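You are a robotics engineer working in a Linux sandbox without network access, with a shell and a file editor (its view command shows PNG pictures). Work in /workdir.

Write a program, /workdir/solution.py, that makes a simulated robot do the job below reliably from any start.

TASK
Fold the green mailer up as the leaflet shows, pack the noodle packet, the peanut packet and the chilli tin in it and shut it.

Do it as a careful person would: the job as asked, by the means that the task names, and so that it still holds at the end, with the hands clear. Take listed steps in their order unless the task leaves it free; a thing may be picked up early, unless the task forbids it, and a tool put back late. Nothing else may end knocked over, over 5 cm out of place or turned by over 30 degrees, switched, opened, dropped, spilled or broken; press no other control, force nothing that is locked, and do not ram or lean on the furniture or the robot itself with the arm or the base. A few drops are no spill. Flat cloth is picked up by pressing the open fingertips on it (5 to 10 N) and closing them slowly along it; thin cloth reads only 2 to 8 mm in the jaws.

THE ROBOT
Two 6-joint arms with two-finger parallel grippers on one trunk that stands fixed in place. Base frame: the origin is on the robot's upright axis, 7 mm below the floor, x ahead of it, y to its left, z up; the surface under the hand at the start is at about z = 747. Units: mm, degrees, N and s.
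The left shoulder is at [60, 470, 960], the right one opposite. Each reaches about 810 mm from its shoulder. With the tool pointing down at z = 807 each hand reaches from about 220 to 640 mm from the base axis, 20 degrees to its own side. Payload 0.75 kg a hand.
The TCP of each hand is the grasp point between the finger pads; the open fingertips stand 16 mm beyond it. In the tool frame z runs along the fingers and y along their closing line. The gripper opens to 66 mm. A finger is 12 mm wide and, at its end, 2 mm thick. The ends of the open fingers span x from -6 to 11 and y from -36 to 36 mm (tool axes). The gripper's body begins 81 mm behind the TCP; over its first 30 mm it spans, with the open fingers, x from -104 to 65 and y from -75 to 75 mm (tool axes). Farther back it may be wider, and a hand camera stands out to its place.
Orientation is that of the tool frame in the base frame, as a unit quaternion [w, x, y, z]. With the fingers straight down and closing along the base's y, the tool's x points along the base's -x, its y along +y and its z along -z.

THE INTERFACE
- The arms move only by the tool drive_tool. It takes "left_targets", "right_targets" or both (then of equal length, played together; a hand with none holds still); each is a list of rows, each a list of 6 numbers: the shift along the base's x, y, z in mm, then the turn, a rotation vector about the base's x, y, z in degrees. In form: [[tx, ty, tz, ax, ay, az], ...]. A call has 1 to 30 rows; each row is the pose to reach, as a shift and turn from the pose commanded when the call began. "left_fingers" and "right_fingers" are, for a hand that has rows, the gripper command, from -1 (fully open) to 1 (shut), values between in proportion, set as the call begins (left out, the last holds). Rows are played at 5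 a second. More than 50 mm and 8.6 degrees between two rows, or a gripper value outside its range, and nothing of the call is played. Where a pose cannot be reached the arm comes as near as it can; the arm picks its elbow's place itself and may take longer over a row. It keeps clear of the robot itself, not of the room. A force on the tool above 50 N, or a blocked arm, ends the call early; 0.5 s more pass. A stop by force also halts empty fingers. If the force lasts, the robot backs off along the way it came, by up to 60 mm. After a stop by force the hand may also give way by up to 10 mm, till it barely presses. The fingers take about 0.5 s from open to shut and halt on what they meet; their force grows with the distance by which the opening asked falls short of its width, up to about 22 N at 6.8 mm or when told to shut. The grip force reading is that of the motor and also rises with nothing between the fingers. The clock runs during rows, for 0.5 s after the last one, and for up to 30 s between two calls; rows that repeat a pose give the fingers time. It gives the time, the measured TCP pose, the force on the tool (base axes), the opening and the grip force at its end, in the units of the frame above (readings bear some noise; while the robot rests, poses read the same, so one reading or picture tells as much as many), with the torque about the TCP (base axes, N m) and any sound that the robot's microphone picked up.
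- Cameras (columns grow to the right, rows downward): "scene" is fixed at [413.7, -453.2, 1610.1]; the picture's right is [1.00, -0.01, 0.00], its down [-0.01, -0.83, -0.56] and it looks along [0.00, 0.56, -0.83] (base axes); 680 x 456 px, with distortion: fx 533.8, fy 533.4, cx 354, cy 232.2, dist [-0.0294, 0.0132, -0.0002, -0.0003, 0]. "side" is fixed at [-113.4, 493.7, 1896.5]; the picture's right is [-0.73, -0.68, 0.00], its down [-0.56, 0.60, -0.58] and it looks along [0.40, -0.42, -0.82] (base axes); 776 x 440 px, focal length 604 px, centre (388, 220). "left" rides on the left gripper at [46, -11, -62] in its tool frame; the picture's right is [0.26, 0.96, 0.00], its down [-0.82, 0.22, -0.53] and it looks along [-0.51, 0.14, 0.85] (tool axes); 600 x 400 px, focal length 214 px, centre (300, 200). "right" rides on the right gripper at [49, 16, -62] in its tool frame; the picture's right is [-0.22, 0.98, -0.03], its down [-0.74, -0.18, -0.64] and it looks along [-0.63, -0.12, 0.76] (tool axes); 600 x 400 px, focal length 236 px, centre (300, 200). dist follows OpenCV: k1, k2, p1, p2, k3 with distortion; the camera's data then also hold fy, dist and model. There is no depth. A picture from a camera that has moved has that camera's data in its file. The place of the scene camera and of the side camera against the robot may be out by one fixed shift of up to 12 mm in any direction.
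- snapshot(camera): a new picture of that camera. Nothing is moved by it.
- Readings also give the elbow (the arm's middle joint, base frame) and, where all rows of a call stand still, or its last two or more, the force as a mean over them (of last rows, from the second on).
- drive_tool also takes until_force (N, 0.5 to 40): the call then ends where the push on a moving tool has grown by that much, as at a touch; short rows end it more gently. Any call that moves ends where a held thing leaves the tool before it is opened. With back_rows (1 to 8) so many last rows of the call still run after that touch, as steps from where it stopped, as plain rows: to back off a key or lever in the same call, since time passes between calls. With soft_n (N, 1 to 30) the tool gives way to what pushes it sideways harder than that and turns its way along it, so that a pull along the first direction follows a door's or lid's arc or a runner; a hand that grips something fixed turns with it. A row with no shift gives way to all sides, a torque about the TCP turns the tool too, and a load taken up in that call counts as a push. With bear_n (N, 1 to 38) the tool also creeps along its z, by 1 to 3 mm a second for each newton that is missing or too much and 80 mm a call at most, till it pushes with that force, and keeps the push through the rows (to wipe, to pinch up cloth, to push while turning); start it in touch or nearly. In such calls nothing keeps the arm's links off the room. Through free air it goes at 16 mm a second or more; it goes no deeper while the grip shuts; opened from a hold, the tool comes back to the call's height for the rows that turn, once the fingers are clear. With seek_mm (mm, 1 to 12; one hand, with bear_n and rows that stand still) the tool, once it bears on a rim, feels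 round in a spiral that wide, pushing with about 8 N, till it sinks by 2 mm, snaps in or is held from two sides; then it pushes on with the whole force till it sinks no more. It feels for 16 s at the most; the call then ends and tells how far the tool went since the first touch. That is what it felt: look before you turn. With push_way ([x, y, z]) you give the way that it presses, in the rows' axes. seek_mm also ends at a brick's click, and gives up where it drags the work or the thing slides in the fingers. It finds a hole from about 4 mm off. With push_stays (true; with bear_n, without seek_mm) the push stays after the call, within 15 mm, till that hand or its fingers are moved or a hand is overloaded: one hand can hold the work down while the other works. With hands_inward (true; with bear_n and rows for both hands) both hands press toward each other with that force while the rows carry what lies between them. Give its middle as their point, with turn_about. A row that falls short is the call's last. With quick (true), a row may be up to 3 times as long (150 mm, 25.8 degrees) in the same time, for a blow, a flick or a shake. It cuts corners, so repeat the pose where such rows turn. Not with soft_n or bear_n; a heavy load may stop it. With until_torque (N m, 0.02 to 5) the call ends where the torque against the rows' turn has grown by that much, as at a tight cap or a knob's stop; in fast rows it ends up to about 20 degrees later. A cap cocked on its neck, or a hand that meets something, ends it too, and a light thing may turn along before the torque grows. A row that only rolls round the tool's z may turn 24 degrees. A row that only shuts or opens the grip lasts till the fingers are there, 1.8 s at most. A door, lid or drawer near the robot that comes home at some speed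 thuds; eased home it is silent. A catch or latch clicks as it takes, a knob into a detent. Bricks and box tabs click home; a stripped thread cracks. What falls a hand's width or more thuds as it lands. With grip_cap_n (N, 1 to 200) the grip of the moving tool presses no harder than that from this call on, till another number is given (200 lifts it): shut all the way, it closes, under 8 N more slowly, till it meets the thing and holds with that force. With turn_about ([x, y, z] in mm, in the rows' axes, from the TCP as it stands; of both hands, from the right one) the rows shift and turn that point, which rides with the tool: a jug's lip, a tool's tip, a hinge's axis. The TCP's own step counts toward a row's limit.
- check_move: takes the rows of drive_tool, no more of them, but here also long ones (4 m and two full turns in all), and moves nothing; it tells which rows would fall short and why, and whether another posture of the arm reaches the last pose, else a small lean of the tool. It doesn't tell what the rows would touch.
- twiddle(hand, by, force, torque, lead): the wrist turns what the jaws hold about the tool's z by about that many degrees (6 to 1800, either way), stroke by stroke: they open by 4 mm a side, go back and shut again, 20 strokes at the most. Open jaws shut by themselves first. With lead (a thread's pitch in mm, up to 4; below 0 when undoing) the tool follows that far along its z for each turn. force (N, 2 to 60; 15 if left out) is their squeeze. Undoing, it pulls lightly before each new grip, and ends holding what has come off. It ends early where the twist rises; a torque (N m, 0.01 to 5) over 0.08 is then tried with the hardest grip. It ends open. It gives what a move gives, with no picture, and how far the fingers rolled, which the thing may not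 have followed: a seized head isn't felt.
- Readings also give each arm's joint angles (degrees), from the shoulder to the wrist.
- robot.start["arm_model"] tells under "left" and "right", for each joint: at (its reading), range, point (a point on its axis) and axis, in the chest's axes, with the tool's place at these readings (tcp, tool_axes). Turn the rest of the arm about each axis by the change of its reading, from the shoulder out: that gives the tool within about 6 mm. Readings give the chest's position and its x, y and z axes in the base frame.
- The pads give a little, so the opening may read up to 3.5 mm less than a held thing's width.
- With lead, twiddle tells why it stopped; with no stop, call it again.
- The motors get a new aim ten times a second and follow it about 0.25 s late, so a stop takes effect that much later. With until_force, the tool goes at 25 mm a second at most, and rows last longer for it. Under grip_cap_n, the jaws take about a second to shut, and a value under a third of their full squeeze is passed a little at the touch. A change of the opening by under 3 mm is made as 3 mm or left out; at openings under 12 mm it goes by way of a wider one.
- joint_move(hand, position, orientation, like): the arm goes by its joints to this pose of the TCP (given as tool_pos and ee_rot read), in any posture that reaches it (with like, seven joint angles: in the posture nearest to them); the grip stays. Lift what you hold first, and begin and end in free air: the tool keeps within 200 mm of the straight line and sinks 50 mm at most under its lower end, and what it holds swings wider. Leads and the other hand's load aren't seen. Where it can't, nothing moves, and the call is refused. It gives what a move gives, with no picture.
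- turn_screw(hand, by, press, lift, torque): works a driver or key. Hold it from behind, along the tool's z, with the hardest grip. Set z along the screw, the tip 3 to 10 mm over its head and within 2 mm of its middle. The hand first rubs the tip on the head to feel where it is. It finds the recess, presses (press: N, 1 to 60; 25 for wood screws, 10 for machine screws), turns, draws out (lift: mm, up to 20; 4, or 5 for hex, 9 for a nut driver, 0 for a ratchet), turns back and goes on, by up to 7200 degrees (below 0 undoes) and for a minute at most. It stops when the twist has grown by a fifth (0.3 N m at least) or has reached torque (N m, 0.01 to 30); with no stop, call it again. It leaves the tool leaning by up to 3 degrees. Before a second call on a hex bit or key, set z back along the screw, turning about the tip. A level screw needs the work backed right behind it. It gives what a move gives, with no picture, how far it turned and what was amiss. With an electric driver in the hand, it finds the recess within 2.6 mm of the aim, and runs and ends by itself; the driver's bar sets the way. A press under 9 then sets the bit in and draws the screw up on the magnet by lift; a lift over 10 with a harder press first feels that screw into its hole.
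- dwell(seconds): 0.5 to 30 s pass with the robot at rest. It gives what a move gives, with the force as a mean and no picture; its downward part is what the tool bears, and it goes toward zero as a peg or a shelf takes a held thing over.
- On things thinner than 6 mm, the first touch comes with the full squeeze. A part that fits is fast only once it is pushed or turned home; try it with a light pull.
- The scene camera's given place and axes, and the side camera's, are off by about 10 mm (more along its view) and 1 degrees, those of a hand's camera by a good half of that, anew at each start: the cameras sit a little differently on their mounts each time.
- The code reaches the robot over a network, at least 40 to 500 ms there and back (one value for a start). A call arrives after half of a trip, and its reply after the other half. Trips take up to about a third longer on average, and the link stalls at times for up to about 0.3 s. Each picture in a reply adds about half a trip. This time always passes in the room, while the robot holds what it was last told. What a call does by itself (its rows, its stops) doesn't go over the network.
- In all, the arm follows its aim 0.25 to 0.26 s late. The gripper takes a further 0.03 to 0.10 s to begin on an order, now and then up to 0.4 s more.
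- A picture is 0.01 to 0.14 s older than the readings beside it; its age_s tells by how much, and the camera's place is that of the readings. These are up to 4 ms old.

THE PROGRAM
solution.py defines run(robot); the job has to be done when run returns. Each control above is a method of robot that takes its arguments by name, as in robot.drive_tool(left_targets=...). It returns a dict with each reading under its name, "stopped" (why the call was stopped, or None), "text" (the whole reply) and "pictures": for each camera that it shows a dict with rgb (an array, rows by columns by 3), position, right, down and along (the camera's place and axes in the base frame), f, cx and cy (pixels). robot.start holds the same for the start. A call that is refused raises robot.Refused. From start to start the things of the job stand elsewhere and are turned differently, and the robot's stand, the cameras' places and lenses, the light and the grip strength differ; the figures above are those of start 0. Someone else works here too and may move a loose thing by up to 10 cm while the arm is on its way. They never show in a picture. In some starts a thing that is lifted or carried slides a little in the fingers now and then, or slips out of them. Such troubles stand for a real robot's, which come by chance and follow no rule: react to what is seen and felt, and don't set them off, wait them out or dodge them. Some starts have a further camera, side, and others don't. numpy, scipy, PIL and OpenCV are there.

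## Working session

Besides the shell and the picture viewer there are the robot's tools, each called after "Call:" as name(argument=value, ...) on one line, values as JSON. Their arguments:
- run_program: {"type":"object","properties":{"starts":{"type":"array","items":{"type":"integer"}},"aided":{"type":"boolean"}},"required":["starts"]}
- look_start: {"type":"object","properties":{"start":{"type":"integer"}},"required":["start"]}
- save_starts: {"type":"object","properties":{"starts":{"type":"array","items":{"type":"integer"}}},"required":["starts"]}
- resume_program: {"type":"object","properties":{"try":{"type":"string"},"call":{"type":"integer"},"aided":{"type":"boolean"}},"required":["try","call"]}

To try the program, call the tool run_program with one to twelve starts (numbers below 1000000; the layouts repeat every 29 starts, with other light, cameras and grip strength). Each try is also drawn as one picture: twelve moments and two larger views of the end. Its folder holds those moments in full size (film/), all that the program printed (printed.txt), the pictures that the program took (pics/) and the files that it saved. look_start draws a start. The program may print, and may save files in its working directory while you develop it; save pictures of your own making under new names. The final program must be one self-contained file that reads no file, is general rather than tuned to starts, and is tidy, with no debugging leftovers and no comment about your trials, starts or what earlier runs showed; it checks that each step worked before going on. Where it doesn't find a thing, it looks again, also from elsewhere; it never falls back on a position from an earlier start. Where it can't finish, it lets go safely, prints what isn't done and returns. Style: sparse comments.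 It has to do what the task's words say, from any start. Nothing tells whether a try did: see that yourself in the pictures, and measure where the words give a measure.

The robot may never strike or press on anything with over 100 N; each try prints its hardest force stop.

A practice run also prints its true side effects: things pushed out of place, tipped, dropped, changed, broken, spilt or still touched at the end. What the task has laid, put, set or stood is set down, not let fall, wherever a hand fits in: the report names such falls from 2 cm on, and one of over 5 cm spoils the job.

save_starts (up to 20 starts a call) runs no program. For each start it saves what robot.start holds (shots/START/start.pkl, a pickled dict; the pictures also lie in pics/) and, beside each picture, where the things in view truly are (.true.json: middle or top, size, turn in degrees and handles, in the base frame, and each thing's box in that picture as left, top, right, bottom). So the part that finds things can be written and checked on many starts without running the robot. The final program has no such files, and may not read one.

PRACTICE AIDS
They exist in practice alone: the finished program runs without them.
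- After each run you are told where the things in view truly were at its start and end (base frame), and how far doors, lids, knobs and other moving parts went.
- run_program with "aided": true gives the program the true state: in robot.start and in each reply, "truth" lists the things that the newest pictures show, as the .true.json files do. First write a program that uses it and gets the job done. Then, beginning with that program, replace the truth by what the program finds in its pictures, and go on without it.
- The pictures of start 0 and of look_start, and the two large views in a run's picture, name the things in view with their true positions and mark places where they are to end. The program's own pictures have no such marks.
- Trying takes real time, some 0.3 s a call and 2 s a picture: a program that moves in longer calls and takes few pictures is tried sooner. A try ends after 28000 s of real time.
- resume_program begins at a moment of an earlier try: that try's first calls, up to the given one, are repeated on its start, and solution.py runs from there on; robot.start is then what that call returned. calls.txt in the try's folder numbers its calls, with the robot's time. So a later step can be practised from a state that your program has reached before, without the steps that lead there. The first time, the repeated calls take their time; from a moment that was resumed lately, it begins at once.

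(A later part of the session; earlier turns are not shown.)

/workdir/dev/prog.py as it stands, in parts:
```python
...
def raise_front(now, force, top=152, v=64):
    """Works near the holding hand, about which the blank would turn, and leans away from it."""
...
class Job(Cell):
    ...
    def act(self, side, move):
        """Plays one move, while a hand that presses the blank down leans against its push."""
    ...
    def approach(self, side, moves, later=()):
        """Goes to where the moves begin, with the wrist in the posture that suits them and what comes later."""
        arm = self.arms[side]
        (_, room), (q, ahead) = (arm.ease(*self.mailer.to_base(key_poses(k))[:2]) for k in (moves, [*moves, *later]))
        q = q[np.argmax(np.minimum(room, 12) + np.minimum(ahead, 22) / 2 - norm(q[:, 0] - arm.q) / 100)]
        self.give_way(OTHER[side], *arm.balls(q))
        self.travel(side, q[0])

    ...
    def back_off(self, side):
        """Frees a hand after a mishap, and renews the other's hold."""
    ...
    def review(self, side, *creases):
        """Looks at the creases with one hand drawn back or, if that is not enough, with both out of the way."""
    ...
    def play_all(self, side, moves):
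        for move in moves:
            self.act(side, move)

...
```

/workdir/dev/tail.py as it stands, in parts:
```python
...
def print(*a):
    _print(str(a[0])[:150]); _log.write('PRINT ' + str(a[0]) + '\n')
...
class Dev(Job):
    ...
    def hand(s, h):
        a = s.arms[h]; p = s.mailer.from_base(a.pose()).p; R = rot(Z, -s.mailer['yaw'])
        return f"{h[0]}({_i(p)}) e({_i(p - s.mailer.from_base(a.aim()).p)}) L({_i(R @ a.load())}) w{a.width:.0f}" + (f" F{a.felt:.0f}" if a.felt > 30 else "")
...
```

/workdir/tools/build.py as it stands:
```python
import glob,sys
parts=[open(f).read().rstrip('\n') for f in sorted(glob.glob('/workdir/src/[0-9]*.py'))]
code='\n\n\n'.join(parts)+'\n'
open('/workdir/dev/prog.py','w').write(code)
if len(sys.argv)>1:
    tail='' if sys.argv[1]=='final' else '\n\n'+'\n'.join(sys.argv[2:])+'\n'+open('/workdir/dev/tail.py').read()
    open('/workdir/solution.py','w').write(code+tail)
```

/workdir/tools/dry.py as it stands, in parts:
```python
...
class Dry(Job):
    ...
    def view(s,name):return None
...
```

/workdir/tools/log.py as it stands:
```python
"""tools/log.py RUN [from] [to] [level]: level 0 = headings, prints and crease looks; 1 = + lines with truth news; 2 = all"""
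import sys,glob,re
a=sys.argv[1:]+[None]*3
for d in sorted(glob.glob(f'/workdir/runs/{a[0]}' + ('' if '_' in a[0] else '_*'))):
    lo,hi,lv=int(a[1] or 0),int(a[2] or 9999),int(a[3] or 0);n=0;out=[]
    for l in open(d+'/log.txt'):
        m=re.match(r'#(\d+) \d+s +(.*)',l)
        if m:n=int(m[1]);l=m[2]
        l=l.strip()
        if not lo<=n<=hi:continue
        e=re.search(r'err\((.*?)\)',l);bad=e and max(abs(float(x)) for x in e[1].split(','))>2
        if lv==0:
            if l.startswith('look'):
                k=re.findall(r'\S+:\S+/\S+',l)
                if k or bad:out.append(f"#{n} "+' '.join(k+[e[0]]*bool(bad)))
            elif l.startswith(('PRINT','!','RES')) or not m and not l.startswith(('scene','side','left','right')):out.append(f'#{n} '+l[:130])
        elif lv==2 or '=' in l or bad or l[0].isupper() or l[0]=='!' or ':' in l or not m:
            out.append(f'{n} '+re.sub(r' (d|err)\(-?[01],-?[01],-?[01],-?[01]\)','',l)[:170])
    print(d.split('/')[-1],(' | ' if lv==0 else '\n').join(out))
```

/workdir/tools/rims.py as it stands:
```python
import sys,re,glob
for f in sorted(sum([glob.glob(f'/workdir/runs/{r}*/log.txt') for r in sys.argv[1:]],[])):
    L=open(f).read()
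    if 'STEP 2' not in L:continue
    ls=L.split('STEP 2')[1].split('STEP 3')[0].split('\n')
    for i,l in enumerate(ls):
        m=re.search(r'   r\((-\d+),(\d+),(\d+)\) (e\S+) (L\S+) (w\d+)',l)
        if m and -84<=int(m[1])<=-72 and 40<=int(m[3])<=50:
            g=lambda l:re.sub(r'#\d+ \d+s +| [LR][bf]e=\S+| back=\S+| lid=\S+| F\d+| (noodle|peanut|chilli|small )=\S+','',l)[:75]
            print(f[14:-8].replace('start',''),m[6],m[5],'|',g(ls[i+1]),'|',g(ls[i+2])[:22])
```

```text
truly, at the end (base frame, mm): green mailer middle [403.0, -139.0, 747.0], turned -90.0 degrees; noodle packet middle [411.0, -144.0, 777.0], turned -89.0 degrees; green mailer inside top [407.0, -139.0, 749.0], turned -90.0 degrees; peanut packet middle [411.0, -114.0, 758.0], turned 0.0 degrees; chilli tin middle [408.0, -180.0, 758.0], turned 111.0 degrees; green mailer right wall top middle [403.0, -229.0, 811.0], turned to 85.6 degrees (shut 90.0, open 0.0); green mailer right front ear middle [371.0, -229.0, 778.0], turned to 89.5 degrees (shut 90.0, open 0.0); green mailer right outer wall middle [403.0, -232.0, 779.0], turned to 89.6 degrees (shut 90.0, open 0.0); green mailer right inner wall middle [403.0, -225.0, 780.0], turned to 93.9 degrees (shut 90.0, open 0.0); green mailer right lid wing middle [404.0, -219.0, 785.0], turned to 95.8 degrees (shut 90.0, open 0.0); green mailer right back ear middle [434.0, -229.0, 777.0], turned to 89.5 degrees (shut 90.0, open 0.0); small goods board middle [345.0, 191.0, 750.0], turned 17.0 degrees; green mailer lid middle [403.0, -139.0, 808.0], turned to 91.5 degrees (shut 90.0, open 0.0); green mailer front wall middle [346.0, -139.0, 779.0], turned to 89.5 degrees (shut 90.0, open 0.0); green mailer tuck flap middle [349.0, -139.0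, 778.0], turned to 88.1 degrees (shut 90.0, open 0.0); green mailer back wall middle [459.0, -139.0, 779.0], turned to 90.9 degrees (shut 90.0, open 0.0)
truly, parts that move: green mailer front wall turns from 90 (shut) to 0 (open) degrees: 0 at the start, -0.1 to 157.4 on the way, 89.5 at the end; green mailer left front ear turns from 90 (shut) to 0 (open) degrees: -0 at the start, -61.6 to 172 on the way, 89.5 at the end; green mailer left inner wall turns from 90 (shut) to 0 (open) degrees: 0 at the start, 0 to 112.4 on the way, 86.2 at the end; green mailer left outer wall turns from 90 (shut) to 0 (open) degrees: -0 at the start, -0.1 to 90.5 on the way, 89.6 at the end; green mailer left wall top turns from 90 (shut) to 0 (open) degrees: 0 at the start, -0.1 to 99.4 on the way, 93.1 at the end; green mailer right front ear turns from 90 (shut) to 0 (open) degrees: -0 at the start, -61.6 to 172 on the way, 89.5 at the end; green mailer back wall turns from 90 (shut) to 0 (open) degrees: -0 at the start, -0.3 to 91 on the way, 90.9 at the end; green mailer left back ear turns from 90 (shut) to 0 (open) degrees: 0 at the start, -22.1 to 172 on the way, 89.5 at the end
no side camera
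folding the front: the right hand was held off its way
folding the right back ear: the left arm has no free way
marks 0:0 1:45 2:204 3:274 4:467 5:507 6:574 7:651 8:714 9:750 sim 1673 real 2413

start 158: the program ran to its end; ended at 1261 s after 742 calls; force stops 1, the hardest at 50 N; side effects: none; picture: runs/170_start158/film.png
truly, at the start (base frame, mm): green mailer middle [422.0, -213.0, 745.0], turned -123.0 degrees; noodle packet middle [393.0, 122.0, 761.0], turned 150.0 degrees; green mailer inside top [425.0, -215.0, 747.0], turned -123.0 degrees; peanut packet middle [482.0, 99.0, 761.0], turned 68.0 degrees; chilli tin middle [546.0, 89.0, 760.0], turned 112.0 degrees; small goods board middle [474.0, 115.0, 748.0], turned -97.0 degrees; green mailer left front ear middle [411.0, -69.0, 745.0], turned to -0.0 degrees (shut 90.0, open 0.0); green mailer left inner wall middle [527.0, -50.0, 745.0], turned to 0.0 degrees (shut 90.0, open 0.0); green mailer left wall top middle [509.0, -79.0, 745.0], turned to 0.0 degrees (shut 90.0, open 0.0); green mailer front wall middle [348.0, -165.0, 745.0], turned to 0.0 degrees (shut 90.0, open 0.0); green mailer left outer wall middle [490.0, -108.0, 745.0], turned to -0.0 degrees (shut 90.0, open 0.0); green mailer right front ear middle [286.0, -262.0, 745.0], turned to -0.0 degrees (shut 90.0, open 0.0); green mailer right outer wall middle [354.0, -318.0, 745.0], turned to -0.0 degrees (shut 90.0, open 0.0); green mailer right wall top middle [335.0, -347.0, 745.0], turned to 0.0 degrees (shut 90.0, open 0.0); green mailer back wall middle [496.0, -261.0, 745.0], turned to -0.0 degrees (shut 90.0, open 0.0); green mailer right inner wall middle [316.0, -376.0, 745.0], turned to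 0.0 degrees (shut 90.0, open 0.0)
truly, at the end (base frame, mm): green mailer middle [370.0, -62.0, 745.0], turned -99.0 degrees; noodle packet middle [377.0, -69.0, 774.0], turned 81.0 degrees; peanut packet middle [383.0, -36.0, 756.0], turned 171.0 degrees; green mailer right wall top middle [356.0, -151.0, 809.0], turned to 89.9 degrees (shut 90.0, open 0.0); green mailer right outer wall middle [356.0, -154.0, 777.0], turned to 89.6 degrees (shut 90.0, open 0.0); green mailer right inner wall middle [357.0, -147.0, 778.0], turned to 89.5 degrees (shut 90.0, open 0.0); green mailer right lid wing middle [359.0, -141.0, 783.0], turned to 95.0 degrees (shut 90.0, open 0.0); napkin middle [642.0, 290.0, 760.0], its own corners [[677.0, 329.0, 763.0], [727.0, 201.0, 753.0], [583.0, 237.0, 745.0], [555.0, 384.0, 745.0]], 25% lying open; green mailer lid middle [370.0, -62.0, 806.0], turned to 91.3 degrees (shut 90.0, open 0.0); small goods board middle [474.0, 115.0, 748.0], turned -97.0 degrees; green mailer back wall middle [425.0, -70.0, 777.0], turned to 91.1 degrees (shut 90.0, open 0.0); green mailer tuck flap middle [317.0, -53.0, 776.0], turned to 88.3 degrees (shut 90.0, open 0.0); green mailer front wall middle [314.0, -53.0, 777.0], turned to 89.2 degrees (shut 90.0, open 0.0); green mailer left wall top middle [384.0, 28.0, 809.0], turned to 81.3 degrees (shut 90.0, open 0.0)
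truly, parts that move: green mailer left front ear turns from 90 (shut) to 0 (open) degrees: -0 at the start, -52.2 to 172 on the way, 89.6 at the end; green mailer left inner wall turns from 90 (shut) to 0 (open) degrees: 0 at the start, 0 to 109.9 on the way, 98 at the end; green mailer left wall top turns from 90 (shut) to 0 (open) degrees: 0 at the start, -0.1 to 99.4 on the way, 81.3 at the end; green mailer front wall turns from 90 (shut) to 0 (open) degrees: 0 at the start, 0 to 155.1 on the way, 89.2 at the end; green mailer left outer wall turns from 90 (shut) to 0 (open) degrees: -0 at the start, -0.1 to 90.4 on the way, 89.6 at the end; green mailer right front ear turns from 90 (shut) to 0 (open) degrees: -0 at the start, -52.2 to 172 on the way, 89.5 at the end; green mailer right outer wall turns from 90 (shut) to 0 (open) degrees: -0 at the start, -0.3 to 90.4 on the way, 89.6 at the end; green mailer right wall top turns from 90 (shut) to 0 (open) degrees: 0 at the start, 0 to 99.4 on the way, 89.9 at the end
folding the front: the right hand was held off its way
folding the front: the fingers lost their hold
folding the front: the right hand was held off its way
folding the front: the fingers lost their hold
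folding the front: the right hand was held off its way
folding the front: the right hand was held off its way
marks 0:0 1:45 2:191 3:305 4:441 5:493 6:553 7:635 8:700 9:732 sim 1261 real 1936

start 161: the program ran to its end; ended at 1169 s after 633 calls; force stops 0; side effects: none; picture: runs/170_start161/film.png
truly, at the start (base frame, mm): green mailer middle [333.0, -230.0, 742.0], turned -73.0 degrees; noodle packet middle [334.0, 107.0, 757.0], turned 95.0 degrees; green mailer inside top [337.0, -229.0, 743.0], turned -73.0 degrees; peanut packet middle [406.0, 78.0, 757.0], turned 6.0 degrees; chilli tin middle [491.0, 107.0, 757.0], turned 69.0 degrees; green mailer back wall middle [417.0, -205.0, 742.0], turned to -0.0 degrees (shut 90.0, open 0.0); green mailer right back ear middle [449.0, -315.0, 742.0], turned to 0.0 degrees (shut 90.0, open 0.0); green mailer right outer wall middle [369.0, -350.0, 742.0], turned to -0.0 degrees (shut 90.0, open 0.0); green mailer front wall middle [249.0, -256.0, 742.0], turned to 0.0 degrees (shut 90.0, open 0.0); small goods board middle [415.0, 99.0, 745.0], turned -99.0 degrees; green mailer lid middle [500.0, -179.0, 742.0], turned to -0.0 degrees (shut 90.0, open 0.0); green mailer right wall top middle [380.0, -383.0, 742.0], turned to 0.0 degrees (shut 90.0, open 0.0); green mailer left back ear middle [382.0, -95.0, 742.0], turned to 0.0 degrees (shut 90.0, open 0.0); green mailer left outer wall middle [297.0, -111.0, 742.0], turned to -0.0 degrees (shut 90.0, open 0.0); green mailer right front ear middle [284.0, -365.0, 742.0], turned to -0.0 degrees (shut 90.0, open 0.0); green mailer right lid wing middle [531.0, -280.0, 742.0], turned to 0.0 degrees (shut 90.0, open 0.0)
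truly, at the end (base frame, mm): green mailer middle [367.0, -84.0, 742.0], turned -99.0 degrees; noodle packet middle [371.0, -92.0, 769.0], turned 82.0 degrees; green mailer inside top [371.0, -85.0, 743.0], turned -99.0 degrees; peanut packet middle [380.0, -61.0, 752.0], turned -7.0 degrees; chilli tin middle [367.0, -125.0, 752.0], turned 157.0 degrees; green mailer right wall top middle [353.0, -173.0, 805.0], turned to 88.8 degrees (shut 90.0, open 0.0); green mailer right outer wall middle [352.0, -177.0, 774.0], turned to 89.6 degrees (shut 90.0, open 0.0); green mailer right inner wall middle [354.0, -170.0, 774.0], turned to 90.6 degrees (shut 90.0, open 0.0); green mailer right lid wing middle [356.0, -163.0, 780.0], turned to 95.5 degrees (shut 90.0, open 0.0); green mailer lid middle [368.0, -84.0, 803.0], turned to 91.5 degrees (shut 90.0, open 0.0); green mailer back wall middle [423.0, -93.0, 774.0], turned to 90.9 degrees (shut 90.0, open 0.0); green mailer tuck flap middle [314.0, -76.0, 772.0], turned to 88.1 degrees (shut 90.0, open 0.0); green mailer front wall middle [311.0, -75.0, 773.0], turned to 89.3 degrees (shut 90.0, open 0.0); small goods board middle [415.0, 99.0, 745.0], turned -99.0 degrees
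truly, parts that move: green mailer back wall turns from 90 (shut) to 0 (open) degrees: -0 at the start, -0.1 to 91.2 on the way, 90.9 at the end; green mailer right back ear turns from 90 (shut) to 0 (open) degrees: 0 at the start, -19.4 to 172 on the way, 89.5 at the end; green mailer right outer wall turns from 90 (shut) to 0 (open) degrees: -0 at the start, -0.3 to 90.4 on the way, 89.6 at the end; green mailer front wall turns from 90 (shut) to 0 (open) degrees: 0 at the start, 0 to 156.8 on the way, 89.3 at the end; green mailer lid turns from 90 (shut) to 0 (open) degrees: -0 at the start, -7 to 91.5 on the way, 91.5 at the end; green mailer right wall top turns from 90 (shut) to 0 (open) degrees: 0 at the start, 0 to 99.6 on the way, 88.8 at the end; green mailer left back ear turns from 90 (shut) to 0 (open) degrees: 0 at the start, -19.4 to 172 on the way, 90 at the end; green mailer left outer wall turns from 90 (shut) to 0 (open) degrees: -0 at the start, -0.1 to 90.7 on the way, 89.6 at the end
packing the chilli tin: the fingers lost their hold
marks 0:0 1:48 2:122 3:163 4:297 5:352 6:422 7:523 8:593 9:625 sim 1168 real 1798

start 167: the program ran to its end; ended at 794 s after 394 calls; force stops 1, the hardest at 51 N; side effects: none; picture: runs/170_start167/film.png
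truly, at the start (base frame, mm): green mailer middle [317.0, -180.0, 732.0], turned -137.0 degrees; noodle packet middle [458.0, 101.0, 747.0], turned 49.0 degrees; green mailer inside top [319.0, -183.0, 733.0], turned -137.0 degrees; peanut packet middle [384.0, 147.0, 747.0], turned -102.0 degrees; chilli tin middle [305.0, 135.0, 747.0], turned 147.0 degrees; green mailer back wall middle [376.0, -244.0, 732.0], turned to -0.0 degrees (shut 90.0, open 0.0); green mailer left back ear middle [460.0, -165.0, 732.0], turned to 0.0 degrees (shut 90.0, open 0.0); small goods board middle [387.0, 126.0, 734.0], turned 83.0 degrees; green mailer left outer wall middle [408.0, -95.0, 732.0], turned to -0.0 degrees (shut 90.0, open 0.0); green mailer lid middle [435.0, -308.0, 732.0], turned to -0.0 degrees (shut 90.0, open 0.0); green mailer left wall top middle [434.0, -71.0, 732.0], turned to 0.0 degrees (shut 90.0, open 0.0); green mailer front wall middle [257.0, -115.0, 732.0], turned to 0.0 degrees (shut 90.0, open 0.0); green mailer left lid wing middle [512.0, -237.0, 732.0], turned to 0.0 degrees (shut 90.0, open 0.0); green mailer right back ear middle [291.0, -321.0, 732.0], turned to 0.0 degrees (shut 90.0, open 0.0); green mailer left front ear middle [342.0, -38.0, 732.0], turned to -0.0 degrees (shut 90.0, open 0.0); green mailer right outer wall middle [225.0, -264.0, 732.0], turned to -0.0 degrees (shut 90.0, open 0.0)
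truly, at the end (base frame, mm): green mailer middle [385.0, -68.0, 732.0], turned -113.0 degrees; noodle packet middle [458.0, 101.0, 747.0], turned 49.0 degrees; green mailer inside top [389.0, -70.0, 733.0], turned -113.0 degrees; peanut packet middle [384.0, 147.0, 747.0], turned -102.0 degrees; chilli tin middle [305.0, 135.0, 747.0], turned 147.0 degrees; green mailer right lid wing middle [403.0, -190.0, 850.0], turned to -4.1 degrees (shut 90.0, open 0.0); green mailer right wall top middle [350.0, -151.0, 795.0], turned to 80.8 degrees (shut 90.0, open 0.0); napkin middle [542.0, 278.0, 746.0], its own corners [[579.0, 316.0, 749.0], [622.0, 185.0, 739.0], [480.0, 229.0, 731.0], [460.0, 376.0, 731.0]], 25% lying open; green mailer right back ear middle [379.0, -163.0, 762.0], turned to 89.5 degrees (shut 90.0, open 0.0); green mailer right outer wall middle [349.0, -154.0, 763.0], turned to 89.6 degrees (shut 90.0, open 0.0); green mailer right inner wall middle [351.0, -148.0, 765.0], turned to 98.5 degrees (shut 90.0, open 0.0); green mailer tuck flap middle [450.0, -95.0, 932.0], turned to 0.1 degrees (shut 90.0, open 0.0); green mailer right front ear middle [321.0, -139.0, 762.0], turned to 89.5 degrees (shut 90.0, open 0.0); green mailer lid middle [442.0, -92.0, 849.0], turned to -5.0 degrees (shut 90.0, open 0.0); small goods board middle [387.0, 126.0, 734.0], turned 83.0 degrees; green mailer back wall middle [437.0, -90.0, 763.0], turned to 89.5 degrees (shut 90.0, open 0.0)
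truly, parts that move: green mailer back wall turns from 90 (shut) to 0 (open) degrees: -0 at the start, -0.1 to 89.9 on the way, 89.5 at the end; green mailer left back ear turns from 90 (shut) to 0 (open) degrees: 0 at the start, -18.8 to 172 on the way, 89.5 at the end; green mailer left outer wall turns from 90 (shut) to 0 (open) degrees: -0 at the start, -0.1 to 91.1 on the way, 89.6 at the end; green mailer lid turns from 90 (shut) to 0 (open) degrees: -0 at the start, -19.7 to 2.7 on the way, -5 at the end; green mailer left wall top turns from 90 (shut) to 0 (open) degrees: 0 at the start, 0 to 93.5 on the way, 88.6 at the end; green mailer front wall turns from 90 (shut) to 0 (open) degrees: 0 at the start, 0 to 151.6 on the way, 90.6 at the end; green mailer left lid wing turns from 90 (shut) to 0 (open) degrees: 0 at the start, 0 to 0.9 on the way, 0.8 at the end; green mailer right back ear turns from 90 (shut) to 0 (open) degrees: 0 at the start, -18.8 to 172 on the way, 89.5 at the end
no side camera
locking the right side: the mailer does not look as it should
STUCK step 6: stopped in row 2 (left hand): the force on the tool passed its limit at 51 N (the readings are from after the stop); the commanded pose 
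marks 0:0 1:46 2:126 3:164 4:282 5:325 6:378 sim 794 real 1273

start 168: the program ran to its end; ended at 1034 s after 615 calls; force stops 0; side effects: none; picture: runs/170_start168/film.png
truly, at the start (base frame, mm): green mailer middle [381.0, -203.0, 736.0], turned -108.0 degrees; noodle packet middle [372.0, 103.0, 752.0], turned 166.0 degrees; green mailer inside top [385.0, -205.0, 737.0], turned -108.0 degrees; peanut packet middle [482.0, 85.0, 751.0], turned 81.0 degrees; chilli tin middle [584.0, 59.0, 750.0], turned -57.0 degrees; small goods board middle [474.0, 94.0, 738.0], turned -107.0 degrees; green mailer left inner wall middle [440.0, -18.0, 736.0], turned to 0.0 degrees (shut 90.0, open 0.0); green mailer left front ear middle [333.0, -67.0, 736.0], turned to -0.0 degrees (shut 90.0, open 0.0); green mailer left wall top middle [430.0, -51.0, 736.0], turned to 0.0 degrees (shut 90.0, open 0.0); green mailer left outer wall middle [419.0, -84.0, 736.0], turned to -0.0 degrees (shut 90.0, open 0.0); green mailer front wall middle [298.0, -177.0, 736.0], turned to 0.0 degrees (shut 90.0, open 0.0); green mailer left back ear middle [499.0, -120.0, 736.0], turned to 0.0 degrees (shut 90.0, open 0.0); green mailer right outer wall middle [343.0, -322.0, 736.0], turned to -0.0 degrees (shut 90.0, open 0.0); green mailer right front ear middle [264.0, -286.0, 736.0], turned to -0.0 degrees (shut 90.0, open 0.0); green mailer back wall middle [465.0, -230.0, 736.0], turned to -0.0 degrees (shut 90.0, open 0.0); green mailer right wall top middle [332.0, -356.0, 736.0], turned to 0.0 degrees (shut 90.0, open 0.0)
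truly, at the end (base frame, mm): green mailer middle [366.0, -80.0, 736.0], turned -96.0 degrees; noodle packet middle [372.0, -87.0, 764.0], turned -97.0 degrees; green mailer inside top [370.0, -81.0, 737.0], turned -96.0 degrees; peanut packet middle [376.0, -54.0, 746.0], turned 171.0 degrees; chilli tin middle [367.0, -118.0, 745.0], turned -34.0 degrees; green mailer right wall top middle [357.0, -170.0, 799.0], turned to 86.1 degrees (shut 90.0, open 0.0); green mailer right outer wall middle [356.0, -173.0, 767.0], turned to 89.6 degrees (shut 90.0, open 0.0); green mailer right inner wall middle [357.0, -166.0, 768.0], turned to 93.6 degrees (shut 90.0, open 0.0); green mailer right lid wing middle [359.0, -160.0, 773.0], turned to 95.0 degrees (shut 90.0, open 0.0); napkin middle [629.0, 280.0, 750.0], its own corners [[664.0, 319.0, 753.0], [714.0, 191.0, 743.0], [570.0, 227.0, 735.0], [542.0, 373.0, 735.0]], 25% lying open; green mailer lid middle [366.0, -80.0, 796.0], turned to 91.4 degrees (shut 90.0, open 0.0); green mailer back wall middle [421.0, -86.0, 767.0], turned to 91.0 degrees (shut 90.0, open 0.0); green mailer tuck flap middle [312.0, -75.0, 766.0], turned to 88.2 degrees (shut 90.0, open 0.0); green mailer front wall middle [309.0, -74.0, 767.0], turned to 89.4 degrees (shut 90.0, open 0.0); small goods board middle [474.0, 94.0, 738.0], turned -107.0 degrees
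truly, parts that move: green mailer left inner wall turns from 90 (shut) to 0 (open) degrees: 0 at the start, 0 to 110 on the way, 87.3 at the end; green mailer left front ear turns from 90 (shut) to 0 (open) degrees: -0 at the start, -50.2 to 172 on the way, 89.5 at the end; green mailer left wall top turns from 90 (shut) to 0 (open) degrees: 0 at the start, 0 to 99.1 on the way, 92 at the end; green mailer left outer wall turns from 90 (shut) to 0 (open) degrees: -0 at the start, -0.1 to 90.5 on the way, 89.6 at the end; green mailer front wall turns from 90 (shut) to 0 (open) degrees: 0 at the start, 0 to 154.4 on the way, 89.4 at the end; green mailer left back ear turns from 90 (shut) to 0 (open) degrees: 0 at the start, -23.5 to 172 on the way, 89.6 at the end; green mailer right outer wall turns from 90 (shut) to 0 (open) degrees: -0 at the start, -0 to 90.4 on the way, 89.6 at the end; green mailer right front ear turns from 90 (shut) to 0 (open) degrees: -0 at the start, -50.2 to 172 on the way, 89.5 at the end
marks 0:0 1:49 2:132 3:171 4:315 5:362 6:429 7:513 8:577 9:608 sim 1034 real 1633
```

```bash
cd /workdir && python3 tools/log.py 170_start139 188 275 2 | grep -v -E ' go[0-9]|PRINT' | cut -c1-100; python3 tools/rims.py 170
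```

```text
170_start139 188 look (390,-206,735,-5) back:78/78
188 STEP 2 raising the front wall
188 CREASE front
188 PLACE (418,-203,735,13)
191 r(77,-69,103) e(-2,1,0) L(0,-1,-0) w66
192 r(77,-70,102) e(-1,0,-1) L(0,0,0) w38
193 r(75,-71,99) e(-2,-1,-3) L(0,0,1) w5 Rwing=8
194 l(-17,145,7) e(1,-1,2) L(3,-4,-4) w63 M=385,-206,736,-5,0 Rwing=6
195 l(-17,154,36) e(1,-1,0) L(-1,2,2) w63
197 look (387,-206,735,-5) d(-3,-1,0,0)
197 PLACE (415,-202,735,11)
199 r(77,-70,98) e(0,0,0) L(-1,0,0) w2 M=410,-202,736,11,0
201 look (413,-202,735,11) d(-2,0,0,0)
204 l(18,113,8) e(0,-1,3) L(-1,1,2) w40
205 l(18,114,6) e(0,0,-3) L(-1,3,-14) w40
206 l(18,113,6) e(0,0,0) L(-1,2,-27) w40 F41
207 r(79,-72,98) e(0,0,0) L(2,1,-1) w2
208 r(82,-162,140) e(0,-1,-2) L(2,1,-3) w28 Rwing=16
210 look (413,-203,735,11)
213 r(-91,62,3) e(-1,-2,-1) L(-2,-1,-2) w66
214 r(-91,61,5) e(-3,-3,-2) L(6,3,-1) w52 M=412,-203,736,11,0 front=3
215 r(-92,63,3) e(-1,-1,-1) L(-1,-1,-1) w66
216 r(-89,62,2) e(-1,-2,-2) L(3,0,-3) w54 M=414,-203,736,12,0 front=0
217 r(-70,62,51) e(8,-2,4) L(-1,-2,2) w23
218 r(-83,60,104) e(0,-1,0) L(-2,-1,6) w53
219 l(21,110,6) e(1,-3,0) L(0,0,-27) w40 F44 M=416,-206,736,12,0
223 look (419,-206,735,12) d(6,-3,0,1) front:0/0
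225 r(-91,63,3) e(0,-1,-1) L(-1,0,-3) w66
226 r(-92,62,2) e(-3,-2,-2) L(6,1,-5) w54
227 r(-64,59,53) e(14,-5,6) L(-2,-1,-1) w23 M=425,-203,736,14,0
228 r(-78,57,107) e(-1,-2,1) L(2,2,1) w53
229 l(23,114,6) e(0,-1,-0) L(-1,4,-27) w39 F46
233 look (428,-204,735,14) d(9,2,0,2) front:0/0
235 r(-92,62,3) e(-2,-2,-1) L(0,0,-2) w66
236 r(-89,61,3) e(0,-3,-1) L(2,0,-4) w60
237 r(-66,58,53) e(12,-6,6) L(1,1,-2) w24 M=430,-202,736,15,0 back=76
238 r(-80,57,107) e(-1,-1,1) L(1,0,-0) w54
239 l(20,113,6) e(0,0,-0) L(-3,9,-22) w39 F40
243 look (433,-202,735,15) d(5,2,0,1) front:0/0
245 r(-92,62,3) e(-1,-2,-1) L(-1,0,-0) w66
246 r(-91,61,5) e(-3,-3,-3) L(6,3,-2) w54 front=3
247 r(-91,63,3) e(-1,-1,-1) L(-2,-1,1) w66
248 r(-90,62,2) e(-1,-2,-2) L(4,1,-5) w54 M=432,-202,736,15,0 front=0
249 r(-70,61,51) e(8,-3,5) L(-3,-2,0) w32
250 r(-47,59,61) e(6,-5,3) L(-1,-1,1) w22
251 r(-60,59,114) e(1,0,1) L(0,0,3) w52
252 l(20,111,6) e(1,-1,0) L(0,1,-25) w40 F44 M=434,-202,736,15,0
256 look (437,-203,735,15) d(4,-1,0,0) front:-0/0
258 r(-92,64,3) e(-1,0,-1) L(-1,0,-4) w66
259 r(-91,62,2) e(-2,-2,-2) L(6,2,-7) w56
260 r(-66,58,54) e(12,-6,7) L(0,0,-1) w24 M=438,-202,736,16,0
261 r(-81,58,107) e(-1,-1,0) L(-1,-1,4) w54
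262 l(19,112,6) e(0,0,-0) L(-1,5,-25) w40 F44
266 look (441,-202,735,16) d(4,1,0,1) front:0/0
268 r(-91,62,3) e(-1,-2,-1) L(-2,0,-3) w66
269 r(-90,62,2) e(-1,-2,-2) L(5,1,-6) w58
270 r(-66,59,54) e(12,-5,7) L(-2,-1,3) w24 M=441,-203,736,18,0
271 r(-81,56,103) e(-1,-2,-4) L(-2,-1,6) w54
272 l(16,110,6) e(0,0,-0) L(-3,13,-23) w39 F43
170_108 w37 L(9,3,-4) | r(-50,62,60) e(3,-2,2) L(4,0,-0) w22 front=80 | r(6,62,36) e(8,0,6) L(
170_144 w54 L(9,3,-2) | r(-51,64,60) e(2,0,3) L(6,1,-1) w41 front=75 | r(3,63,34) e(5,0,5) L(
170_148 w58 L(8,5,-2) | r(-49,61,59) e(4,-3,2) L(6,4,-2) w45 front=76 | r(1,61,31) e(4,-1,1) L
170_149 w51 L(5,1,1) | r(-61,63,59) e(-7,-1,1) L(18,10,-17) w52 M=391,-242,744,4,0 front=55 | PRINT folding the fron
170_150 w56 L(12,3,-4) | r(-63,64,63) e(-9,0,5) L(28,13,-29) w51 front=61 | PRINT folding the fron
170_153 w44 L(6,0,-2) | r(-51,63,59) e(2,-1,1) L(6,0,-2) w27 front=84 | r(0,62,27) e(2,-1,-2) 
170_158 w52 L(7,3,-1) | r(-52,62,58) e(1,-2,1) L(7,2,-3) w40 front=76 | r(2,60,27) e(4,-3,-2) 
170_161 w53 L(8,2,4) | r(-52,64,59) e(1,0,2) L(6,1,-2) w44 front=73 | r(2,62,28) e(4,0,-2) L
170_167 w55 L(7,2,4) | r(-51,63,58) e(2,-1,1) L(6,2,-1) w34 front=79 | r(1,61,31) e(3,-1,2) L
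170_168 w53 L(6,2,-1) | r(-53,62,59) e(0,-2,1) L(2,-1,-1) w44 front=72 | r(3,61,30) e(5,-2,0) L
170_95 w54 L(15,3,-7) | r(-42,63,68) e(11,-1,11) L(6,3,-10) w24 M=453,-253,747,17,0 front=92 | PRINT folding the fron
```

```bash
cd /workdir && cat > dev/t.py <<'EOF'
def TRY(j):
    def rep(k):
        print(f"{k}: {j.hand('right')} w{j.arms['right'].width:.1f} f{j.A['front']:.1f} M {j.M[0]:.0f} {j.M[1]:.0f} {j.M[2]:.0f} {j.M[3]:.0f} | {j.hand('left')}")
    mv=raise_front(0,8)
    j.approach('right',mv)
    j.play_all('right',mv[:2]); rep('touch')
    m=mv[2]
    for a,b in ((0,2),(2,4),(4,5),(5,6),(6,7),(7,8),(8,9),(9,10),(10,12)):
        j.act('right',m._replace(poses=m.poses[a:b],least=-9,width=m.width if a==0 else None)); rep(b)
        if b in (4,7,9): j.view('right')
EOF
python3 tools/build.py dev "RESUME=('170_start139',2)" "$(cat dev/t.py)"; grep -n -E '^ *(209|210|211)\b' runs/170_start139/calls.txt
```

```text
209:209 329.7 s snapshot
210:210 329.9 s snapshot
211:211 333.6 s joint_move
```

Call:
resume_program(try="170_start139", call=210, aided=true)

```text
start 139: the program ran to its end; ended at 349 s after 16 calls; force stops 0; side effects: kit box front is still touched; kit box left side is still touched; picture: runs/171_start139/film.png
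truly, at the start (base frame, mm): green mailer middle [381.0, -203.0, 736.0], turned -108.0 degrees; noodle packet middle [372.0, 103.0, 752.0], turned 166.0 degrees; green mailer inside top [385.0, -205.0, 737.0], turned -108.0 degrees; peanut packet middle [482.0, 85.0, 751.0], turned 81.0 degrees; chilli tin middle [584.0, 59.0, 750.0], turned -57.0 degrees; green mailer front wall middle [298.0, -177.0, 736.0], turned to 0.0 degrees (shut 90.0, open 0.0); green mailer right outer wall middle [343.0, -322.0, 736.0], turned to -0.0 degrees (shut 90.0, open 0.0); green mailer right front ear middle [264.0, -286.0, 736.0], turned to -0.0 degrees (shut 90.0, open 0.0); green mailer back wall middle [465.0, -230.0, 736.0], turned to -0.0 degrees (shut 90.0, open 0.0); green mailer right wall top middle [332.0, -356.0, 736.0], turned to 0.0 degrees (shut 90.0, open 0.0); green mailer right back ear middle [429.0, -339.0, 736.0], turned to 0.0 degrees (shut 90.0, open 0.0); green mailer left outer wall middle [419.0, -84.0, 736.0], turned to -0.0 degrees (shut 90.0, open 0.0); green mailer left front ear middle [333.0, -67.0, 736.0], turned to -0.0 degrees (shut 90.0, open 0.0); green mailer right inner wall middle [322.0, -388.0, 736.0], turned to 0.0 degrees (shut 90.0, open 0.0); small goods board middle [474.0, 94.0, 738.0], turned -107.0 degrees; green mailer left back ear middle [499.0, -120.0, 736.0], turned to 0.0 degrees (shut 90.0, open 0.0)
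truly, at the end (base frame, mm): green mailer middle [418.0, -201.0, 736.0], turned -77.0 degrees; noodle packet middle [372.0, 103.0, 752.0], turned 166.0 degrees; green mailer inside top [422.0, -200.0, 737.0], turned -77.0 degrees; peanut packet middle [482.0, 85.0, 751.0], turned 81.0 degrees; chilli tin middle [584.0, 59.0, 750.0], turned -57.0 degrees; green mailer left outer wall middle [390.0, -79.0, 736.0], turned to 0.0 degrees (shut 90.0, open 0.0); green mailer left wall top middle [383.0, -45.0, 736.0], turned to 0.8 degrees (shut 90.0, open 0.0); green mailer left back ear middle [455.0, -75.0, 765.0], turned to -0.7 degrees (shut 90.0, open 0.0); green mailer left front ear middle [309.0, -108.0, 742.0], turned to 1.2 degrees (shut 90.0, open 0.0); green mailer front wall middle [333.0, -221.0, 742.0], turned to 11.3 degrees (shut 90.0, open 0.0); green mailer left inner wall middle [375.0, -12.0, 736.0], turned to -0.0 degrees (shut 90.0, open 0.0); green mailer left lid wing middle [476.0, -80.0, 851.0], turned to -0.0 degrees (shut 90.0, open 0.0); green mailer back wall middle [480.0, -187.0, 767.0], turned to 76.7 degrees (shut 90.0, open 0.0); green mailer lid middle [499.0, -183.0, 851.0], turned to 0.4 degrees (shut 90.0, open 0.0); green mailer right front ear middle [360.0, -333.0, 742.0], turned to 0.1 degrees (shut 90.0, open 0.0); small goods board middle [474.0, 94.0, 738.0], turned -107.0 degrees
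truly, parts that move: green mailer front wall turns from 90 (shut) to 0 (open) degrees: 0 at the start, 0 to 11.3 on the way, 11.3 at the end; green mailer right outer wall turns from 90 (shut) to 0 (open) degrees: -0 at the start, -0 to 0.1 on the way, 0 at the end; green mailer right front ear turns from 90 (shut) to 0 (open) degrees: -0 at the start, -0 to 0.1 on the way, 0.1 at the end; green mailer back wall turns from 90 (shut) to 0 (open) degrees: -0 at the start, -0.1 to 79.1 on the way, 76.7 at the end; green mailer right wall top turns from 90 (shut) to 0 (open) degrees: 0 at the start, 0 to 0 on the way, 0 at the end; green mailer right back ear turns from 90 (shut) to 0 (open) degrees: 0 at the start, -6.2 to 0 on the way, -0.8 at the end; green mailer left outer wall turns from 90 (shut) to 0 (open) degrees: -0 at the start, -0.1 to 1.6 on the way, 0 at the end; green mailer left front ear turns from 90 (shut) to 0 (open) degrees: -0 at the start, -0 to 1.4 on the way, 1.2 at the end
touch: r(-90,62,2) e(-1,-2,-2) L(4,1,-6) w58 w57.5 f0.0 M 411 -203 736 11 | l(19,114,6) e(1,-1,0) L(-3,3,-26) w40 F44
2: r(-90,61,2) e(-1,-3,-2) L(11,3,-5) w52 w52.2 f0.2 M 414 -203 736 12 | l(20,114,6) e(2,-1,-0) L(-7,7,-25) w40 F41
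4: r(-90,60,2) e(-1,-4,-2) L(10,3,-3) w52 w52.2 f0.2 M 414 -203 736 12 | l(20,113,6) e(2,-1,-0) L(-7,7,-25) w40 F42
5: r(-90,60,2) e(-1,-4,-2) L(11,3,-3) w52 w52.0 f0.4 M 415 -203 736 12 | l(20,113,6) e(2,-1,0) L(-7,7,-25) w40 F41
6: r(-89,60,2) e(-1,-4,-3) L(10,3,-1) w52 w52.2 f0.5 M 415 -202 736 12 | l(20,113,6) e(2,-1,-0) L(-7,8,-25) w40 F41
7: r(-89,60,4) e(-1,-4,-2) L(10,3,-1) w52 w52.2 f1.8 M 415 -202 736 12 | l(20,113,6) e(2,-1,-0) L(-7,8,-25) w40 F40
8: r(-89,60,6) e(-1,-4,-2) L(10,3,-3) w52 w52.2 f4.1 M 415 -202 736 12 | l(20,113,6) e(2,-1,0) L(-7,8,-25) w40 F40
9: r(-89,60,7) e(-1,-4,-3) L(8,2,0) w52 w52.0 f5.2 M 415 -202 736 12 | l(20,113,6) e(2,-1,0) L(-7,8,-25) w40 F40
10: r(-89,60,11) e(-1,-4,-2) L(11,4,-3) w50 w50.5 f8.1 M 416 -202 736 12 | l(20,114,6) e(2,-1,0) L(-7,7,-25) w40 F40
12: r(-87,59,14) e(0,-5,-3) L(9,3,-1) w49 w49.0 f11.3 M 418 -201 736 13 | l(22,114,6) e(4,0,0) L(-8,9,-24) w39 F41
marks 0:0 1:49 2:210 3:226 sim 349 real 29
```

```bash
cd /workdir && cat > dev/t.py <<'EOF'
def TRY(j):
    def rep(k):
        print(f"{k}: {j.hand('right')} f{j.A['front']:.1f} M {j.M[0]:.0f} {j.M[1]:.0f} {j.M[3]:.0f} | {j.hand('left')[:22]}")
    for force,parts in ((8,((0,8),)),(8,((0,4),(4,10))),(5,((0,8),)),(8,((0,10),))):
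        mv=raise_front(0,force)
        j.approach('right',mv)
        k=2 if force>6 else 4
        j.play_all('right',mv[:k]); rep('touch')
        m=mv[k]
        for a,b in parts:
            j.act('right',m._replace(poses=m.poses[a:b],least=-9,width=m.width if a==0 else None)); rep(b)
        j.back_off('right'); j.review('right','front')
EOF
python3 tools/build.py dev "RESUME=('170_start139',2)" "$(cat dev/t.py)"
```

```text
(no output)
```

Call:
resume_program(try="170_start139", call=210, aided=true)

```text
start 139: the program ran to its end; ended at 401 s after 46 calls; force stops 0; side effects: kit box left side is still touched; picture: runs/172_start139/film.png
truly, at the start (base frame, mm): green mailer middle [381.0, -203.0, 736.0], turned -108.0 degrees; noodle packet middle [372.0, 103.0, 752.0], turned 166.0 degrees; green mailer inside top [385.0, -205.0, 737.0], turned -108.0 degrees; peanut packet middle [482.0, 85.0, 751.0], turned 81.0 degrees; chilli tin middle [584.0, 59.0, 750.0], turned -57.0 degrees; green mailer front wall middle [298.0, -177.0, 736.0], turned to 0.0 degrees (shut 90.0, open 0.0); green mailer right outer wall middle [343.0, -322.0, 736.0], turned to -0.0 degrees (shut 90.0, open 0.0); green mailer right front ear middle [264.0, -286.0, 736.0], turned to -0.0 degrees (shut 90.0, open 0.0); green mailer back wall middle [465.0, -230.0, 736.0], turned to -0.0 degrees (shut 90.0, open 0.0); green mailer right wall top middle [332.0, -356.0, 736.0], turned to 0.0 degrees (shut 90.0, open 0.0); green mailer right back ear middle [429.0, -339.0, 736.0], turned to 0.0 degrees (shut 90.0, open 0.0); green mailer left outer wall middle [419.0, -84.0, 736.0], turned to -0.0 degrees (shut 90.0, open 0.0); green mailer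 left front ear middle [333.0, -67.0, 736.0], turned to -0.0 degrees (shut 90.0, open 0.0); green mailer right inner wall middle [322.0, -388.0, 736.0], turned to 0.0 degrees (shut 90.0, open 0.0); small goods board middle [474.0, 94.0, 738.0], turned -107.0 degrees; green mailer left back ear middle [499.0, -120.0, 736.0], turned to 0.0 degrees (shut 90.0, open 0.0)
truly, at the end (base frame, mm): green mailer middle [426.0, -203.0, 736.0], turned -76.0 degrees; noodle packet middle [372.0, 103.0, 752.0], turned 166.0 degrees; green mailer inside top [430.0, -202.0, 737.0], turned -76.0 degrees; peanut packet middle [482.0, 85.0, 751.0], turned 81.0 degrees; chilli tin middle [584.0, 59.0, 750.0], turned -57.0 degrees; green mailer left outer wall middle [395.0, -82.0, 736.0], turned to -0.0 degrees (shut 90.0, open 0.0); green mailer left wall top middle [387.0, -49.0, 736.0], turned to 0.8 degrees (shut 90.0, open 0.0); green mailer left back ear middle [460.0, -76.0, 765.0], turned to -0.7 degrees (shut 90.0, open 0.0); green mailer left inner wall middle [378.0, -15.0, 736.0], turned to -0.0 degrees (shut 90.0, open 0.0); green mailer left front ear middle [314.0, -114.0, 736.0], turned to 1.2 degrees (shut 90.0, open 0.0); green mailer left lid wing middle [481.0, -81.0, 851.0], turned to -0.0 degrees (shut 90.0, open 0.0); green mailer back wall middle [488.0, -188.0, 766.0], turned to 76.6 degrees (shut 90.0, open 0.0); green mailer front wall middle [341.0, -225.0, 736.0], turned to 0.1 degrees (shut 90.0, open 0.0); green mailer lid middle [507.0, -183.0, 850.0], turned to 0.4 degrees (shut 90.0, open 0.0); small goods board middle [474.0, 94.0, 738.0], turned -107.0 degrees; green mailer tuck flap middle [525.0, -178.0, 931.0], turned to 0.0 degrees (shut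 90.0, open 0.0)
truly, parts that move: green mailer front wall turns from 90 (shut) to 0 (open) degrees: 0 at the start, 0 to 8 on the way, 0.1 at the end; green mailer right outer wall turns from 90 (shut) to 0 (open) degrees: -0 at the start, -0 to -0 on the way, -0 at the end; green mailer right front ear turns from 90 (shut) to 0 (open) degrees: -0 at the start, -0 to 0.1 on the way, 0.1 at the end; green mailer back wall turns from 90 (shut) to 0 (open) degrees: -0 at the start, -0 to 76.8 on the way, 76.6 at the end; green mailer right wall top turns from 90 (shut) to 0 (open) degrees: 0 at the start, 0 to 0 on the way, 0 at the end; green mailer right back ear turns from 90 (shut) to 0 (open) degrees: 0 at the start, -0.8 to 0 on the way, -0.8 at the end; green mailer left outer wall turns from 90 (shut) to 0 (open) degrees: -0 at the start, -0 to -0 on the way, -0 at the end; green mailer left front ear turns from 90 (shut) to 0 (open) degrees: -0 at the start, -0 to 1.2 on the way, 1.2 at the end
touch: r(-89,62,2) e(-1,-2,-2) L(2,0,-3) w58 f0.0 M 411 -203 11 | l(18,114,6) e(1,-1,0) 
8: r(-90,60,6) e(-1,-4,-2) L(8,2,-1) w52 f3.8 M 414 -203 12 | l(20,113,6) e(2,-1,0) 
touch: r(-91,62,2) e(-2,-2,-2) L(4,1,-3) w56 f0.6 M 415 -205 12 | l(18,112,6) e(1,-2,0) 
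4: r(-91,61,2) e(-2,-3,-2) L(12,4,-6) w52 f1.0 M 418 -204 13 | l(19,113,6) e(2,-2,-0)
10: r(-90,60,10) e(-2,-4,-3) L(11,3,-3) w50 f8.0 M 419 -204 13 | l(20,113,5) e(2,-2,-0)
touch: r(-90,63,2) e(-1,-1,-2) L(2,-1,-1) w55 f-0.0 M 421 -204 13 | l(19,113,6) e(2,-1,0) 
8: r(-90,61,7) e(-1,-3,-2) L(8,3,-2) w50 f4.7 M 424 -204 14 | l(21,113,6) e(3,0,0) L
touch: r(-90,62,2) e(-2,-2,-2) L(3,0,-4) w55 f0.1 M 425 -204 14 | l(18,113,6) e(1,0,-0) 
10: r(-90,61,10) e(-2,-3,-3) L(12,3,-3) w52 f7.5 M 426 -203 14 | l(19,113,6) e(1,0,-0) 
marks 0:0 1:49 2:210 3:256 sim 400 real 107
```

```bash
cd /workdir && sed -i 's/for force,parts in .*/for force,parts in ((8,((0,12),(12,13),(13,14),(14,15),(15,16),(16,17),(17,19))),(8,((0,14),)),(8,((0,19),))):/; s/ rep(b)/ rep(b); j.view("right")/' dev/t.py && python3 tools/build.py dev "RESUME=('170_start139',2)" "$(cat dev/t.py)"
```

```text
(no output)
```

Call:
resume_program(try="170_start139", call=210, aided=true)

```text
start 139: the program ran to its end; ended at 386 s after 46 calls; force stops 0; side effects: kit box left side is still touched; picture: runs/173_start139/film.png
truly, at the start (base frame, mm): green mailer middle [381.0, -203.0, 736.0], turned -108.0 degrees; noodle packet middle [372.0, 103.0, 752.0], turned 166.0 degrees; green mailer inside top [385.0, -205.0, 737.0], turned -108.0 degrees; peanut packet middle [482.0, 85.0, 751.0], turned 81.0 degrees; chilli tin middle [584.0, 59.0, 750.0], turned -57.0 degrees; green mailer front wall middle [298.0, -177.0, 736.0], turned to 0.0 degrees (shut 90.0, open 0.0); green mailer right outer wall middle [343.0, -322.0, 736.0], turned to -0.0 degrees (shut 90.0, open 0.0); green mailer right front ear middle [264.0, -286.0, 736.0], turned to -0.0 degrees (shut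 90.0, open 0.0); green mailer back wall middle [465.0, -230.0, 736.0], turned to -0.0 degrees (shut 90.0, open 0.0); green mailer right wall top middle [332.0, -356.0, 736.0], turned to 0.0 degrees (shut 90.0, open 0.0); green mailer right back ear middle [429.0, -339.0, 736.0], turned to 0.0 degrees (shut 90.0, open 0.0); green mailer left outer wall middle [419.0, -84.0, 736.0], turned to -0.0 degrees (shut 90.0, open 0.0); green mailer left front ear middle [333.0, -67.0, 736.0], turned to -0.0 degrees (shut 90.0, open 0.0); green mailer right inner wall middle [322.0, -388.0, 736.0], turned to 0.0 degrees (shut 90.0, open 0.0); small goods board middle [474.0, 94.0, 738.0], turned -107.0 degrees; green mailer left back ear middle [499.0, -120.0, 736.0], turned to 0.0 degrees (shut 90.0, open 0.0)
truly, at the end (base frame, mm): green mailer middle [427.0, -203.0, 736.0], turned -76.0 degrees; noodle packet middle [372.0, 103.0, 752.0], turned 166.0 degrees; green mailer inside top [431.0, -202.0, 737.0], turned -76.0 degrees; peanut packet middle [482.0, 85.0, 751.0], turned 81.0 degrees; chilli tin middle [584.0, 59.0, 750.0], turned -57.0 degrees; green mailer left outer wall middle [396.0, -81.0, 736.0], turned to 0.0 degrees (shut 90.0, open 0.0); green mailer left wall top middle [388.0, -48.0, 736.0], turned to 0.8 degrees (shut 90.0, open 0.0); green mailer left back ear middle [461.0, -76.0, 765.0], turned to -0.7 degrees (shut 90.0, open 0.0); green mailer left inner wall middle [379.0, -14.0, 736.0], turned to -0.0 degrees (shut 90.0, open 0.0); green mailer left front ear middle [315.0, -112.0, 736.0], turned to 1.2 degrees (shut 90.0, open 0.0); green mailer left lid wing middle [482.0, -80.0, 851.0], turned to -0.0 degrees (shut 90.0, open 0.0); green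 mailer back wall middle [489.0, -187.0, 766.0], turned to 76.4 degrees (shut 90.0, open 0.0); green mailer front wall middle [342.0, -224.0, 736.0], turned to 0.0 degrees (shut 90.0, open 0.0); green mailer lid middle [508.0, -182.0, 850.0], turned to 0.4 degrees (shut 90.0, open 0.0); small goods board middle [474.0, 94.0, 738.0], turned -107.0 degrees; green mailer tuck flap middle [526.0, -177.0, 931.0], turned to 0.0 degrees (shut 90.0, open 0.0)
truly, parts that move: green mailer front wall turns from 90 (shut) to 0 (open) degrees: 0 at the start, 0 to 11.2 on the way, 0 at the end; green mailer right outer wall turns from 90 (shut) to 0 (open) degrees: -0 at the start, -0 to -0 on the way, -0 at the end; green mailer right front ear turns from 90 (shut) to 0 (open) degrees: -0 at the start, -0 to 0.1 on the way, 0.1 at the end; green mailer back wall turns from 90 (shut) to 0 (open) degrees: -0 at the start, -0 to 76.8 on the way, 76.4 at the end; green mailer right wall top turns from 90 (shut) to 0 (open) degrees: 0 at the start, 0 to 0 on the way, 0 at the end; green mailer right back ear turns from 90 (shut) to 0 (open) degrees: 0 at the start, -0.8 to 0 on the way, -0.8 at the end; green mailer left outer wall turns from 90 (shut) to 0 (open) degrees: -0 at the start, -0 to 0.1 on the way, 0 at the end; green mailer left front ear turns from 90 (shut) to 0 (open) degrees: -0 at the start, -0 to 1.2 on the way, 1.2 at the end
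touch: r(-91,61,2) e(-2,-3,-2) L(5,2,-6) w56 f-0.0 M 411 -203 11 | l(19,113,6) e(1,-1,0) 
12: r(-88,59,14) e(-1,-5,-3) L(13,6,-5) w49 f11.2 M 416 -202 12 | l(21,114,6) e(3,-1,0) 
13: r(-76,60,27) e(11,-4,5) L(0,-1,-1) w36 f0.0 M 417 -202 12 | l(21,113,6) e(3,-1,0) 
14: r(-72,60,32) e(14,-4,6) L(1,0,0) w24 f0.0 M 417 -202 12 | l(21,113,6) e(3,-1,0) 
15: r(-70,59,36) e(15,-5,7) L(-2,-1,2) w21 f0.0 M 417 -202 12 | l(21,113,6) e(3,-1,0) 
16: r(-69,59,38) e(14,-5,5) L(1,0,-1) w21 f0.0 M 417 -202 12 | l(21,113,6) e(3,-1,0) 
17: r(-68,59,43) e(14,-5,5) L(1,1,-1) w21 f0.0 M 417 -202 12 | l(21,113,6) e(3,-1,0) 
19: r(-64,59,52) e(13,-5,5) L(0,0,-1) w21 f0.0 M 417 -202 12 | l(21,113,6) e(3,-1,0) 
touch: r(-89,61,2) e(0,-3,-2) L(2,1,-4) w58 f-0.0 M 418 -204 12 | l(18,112,6) e(2,-2,0) 
14: r(-75,59,30) e(10,-5,4) L(-1,-2,2) w36 f0.1 M 422 -202 14 | l(20,113,6) e(3,-1,-0)
touch: r(-90,62,2) e(-1,-2,-2) L(3,1,-5) w58 f-0.0 M 422 -203 13 | l(18,113,6) e(1,-1,0) 
19: r(-65,59,53) e(13,-5,6) L(-2,-1,2) w24 f0.0 M 427 -201 14 | l(20,113,6) e(3,-1,0) 
marks 0:0 1:49 2:210 3:256 sim 385 real 90
```

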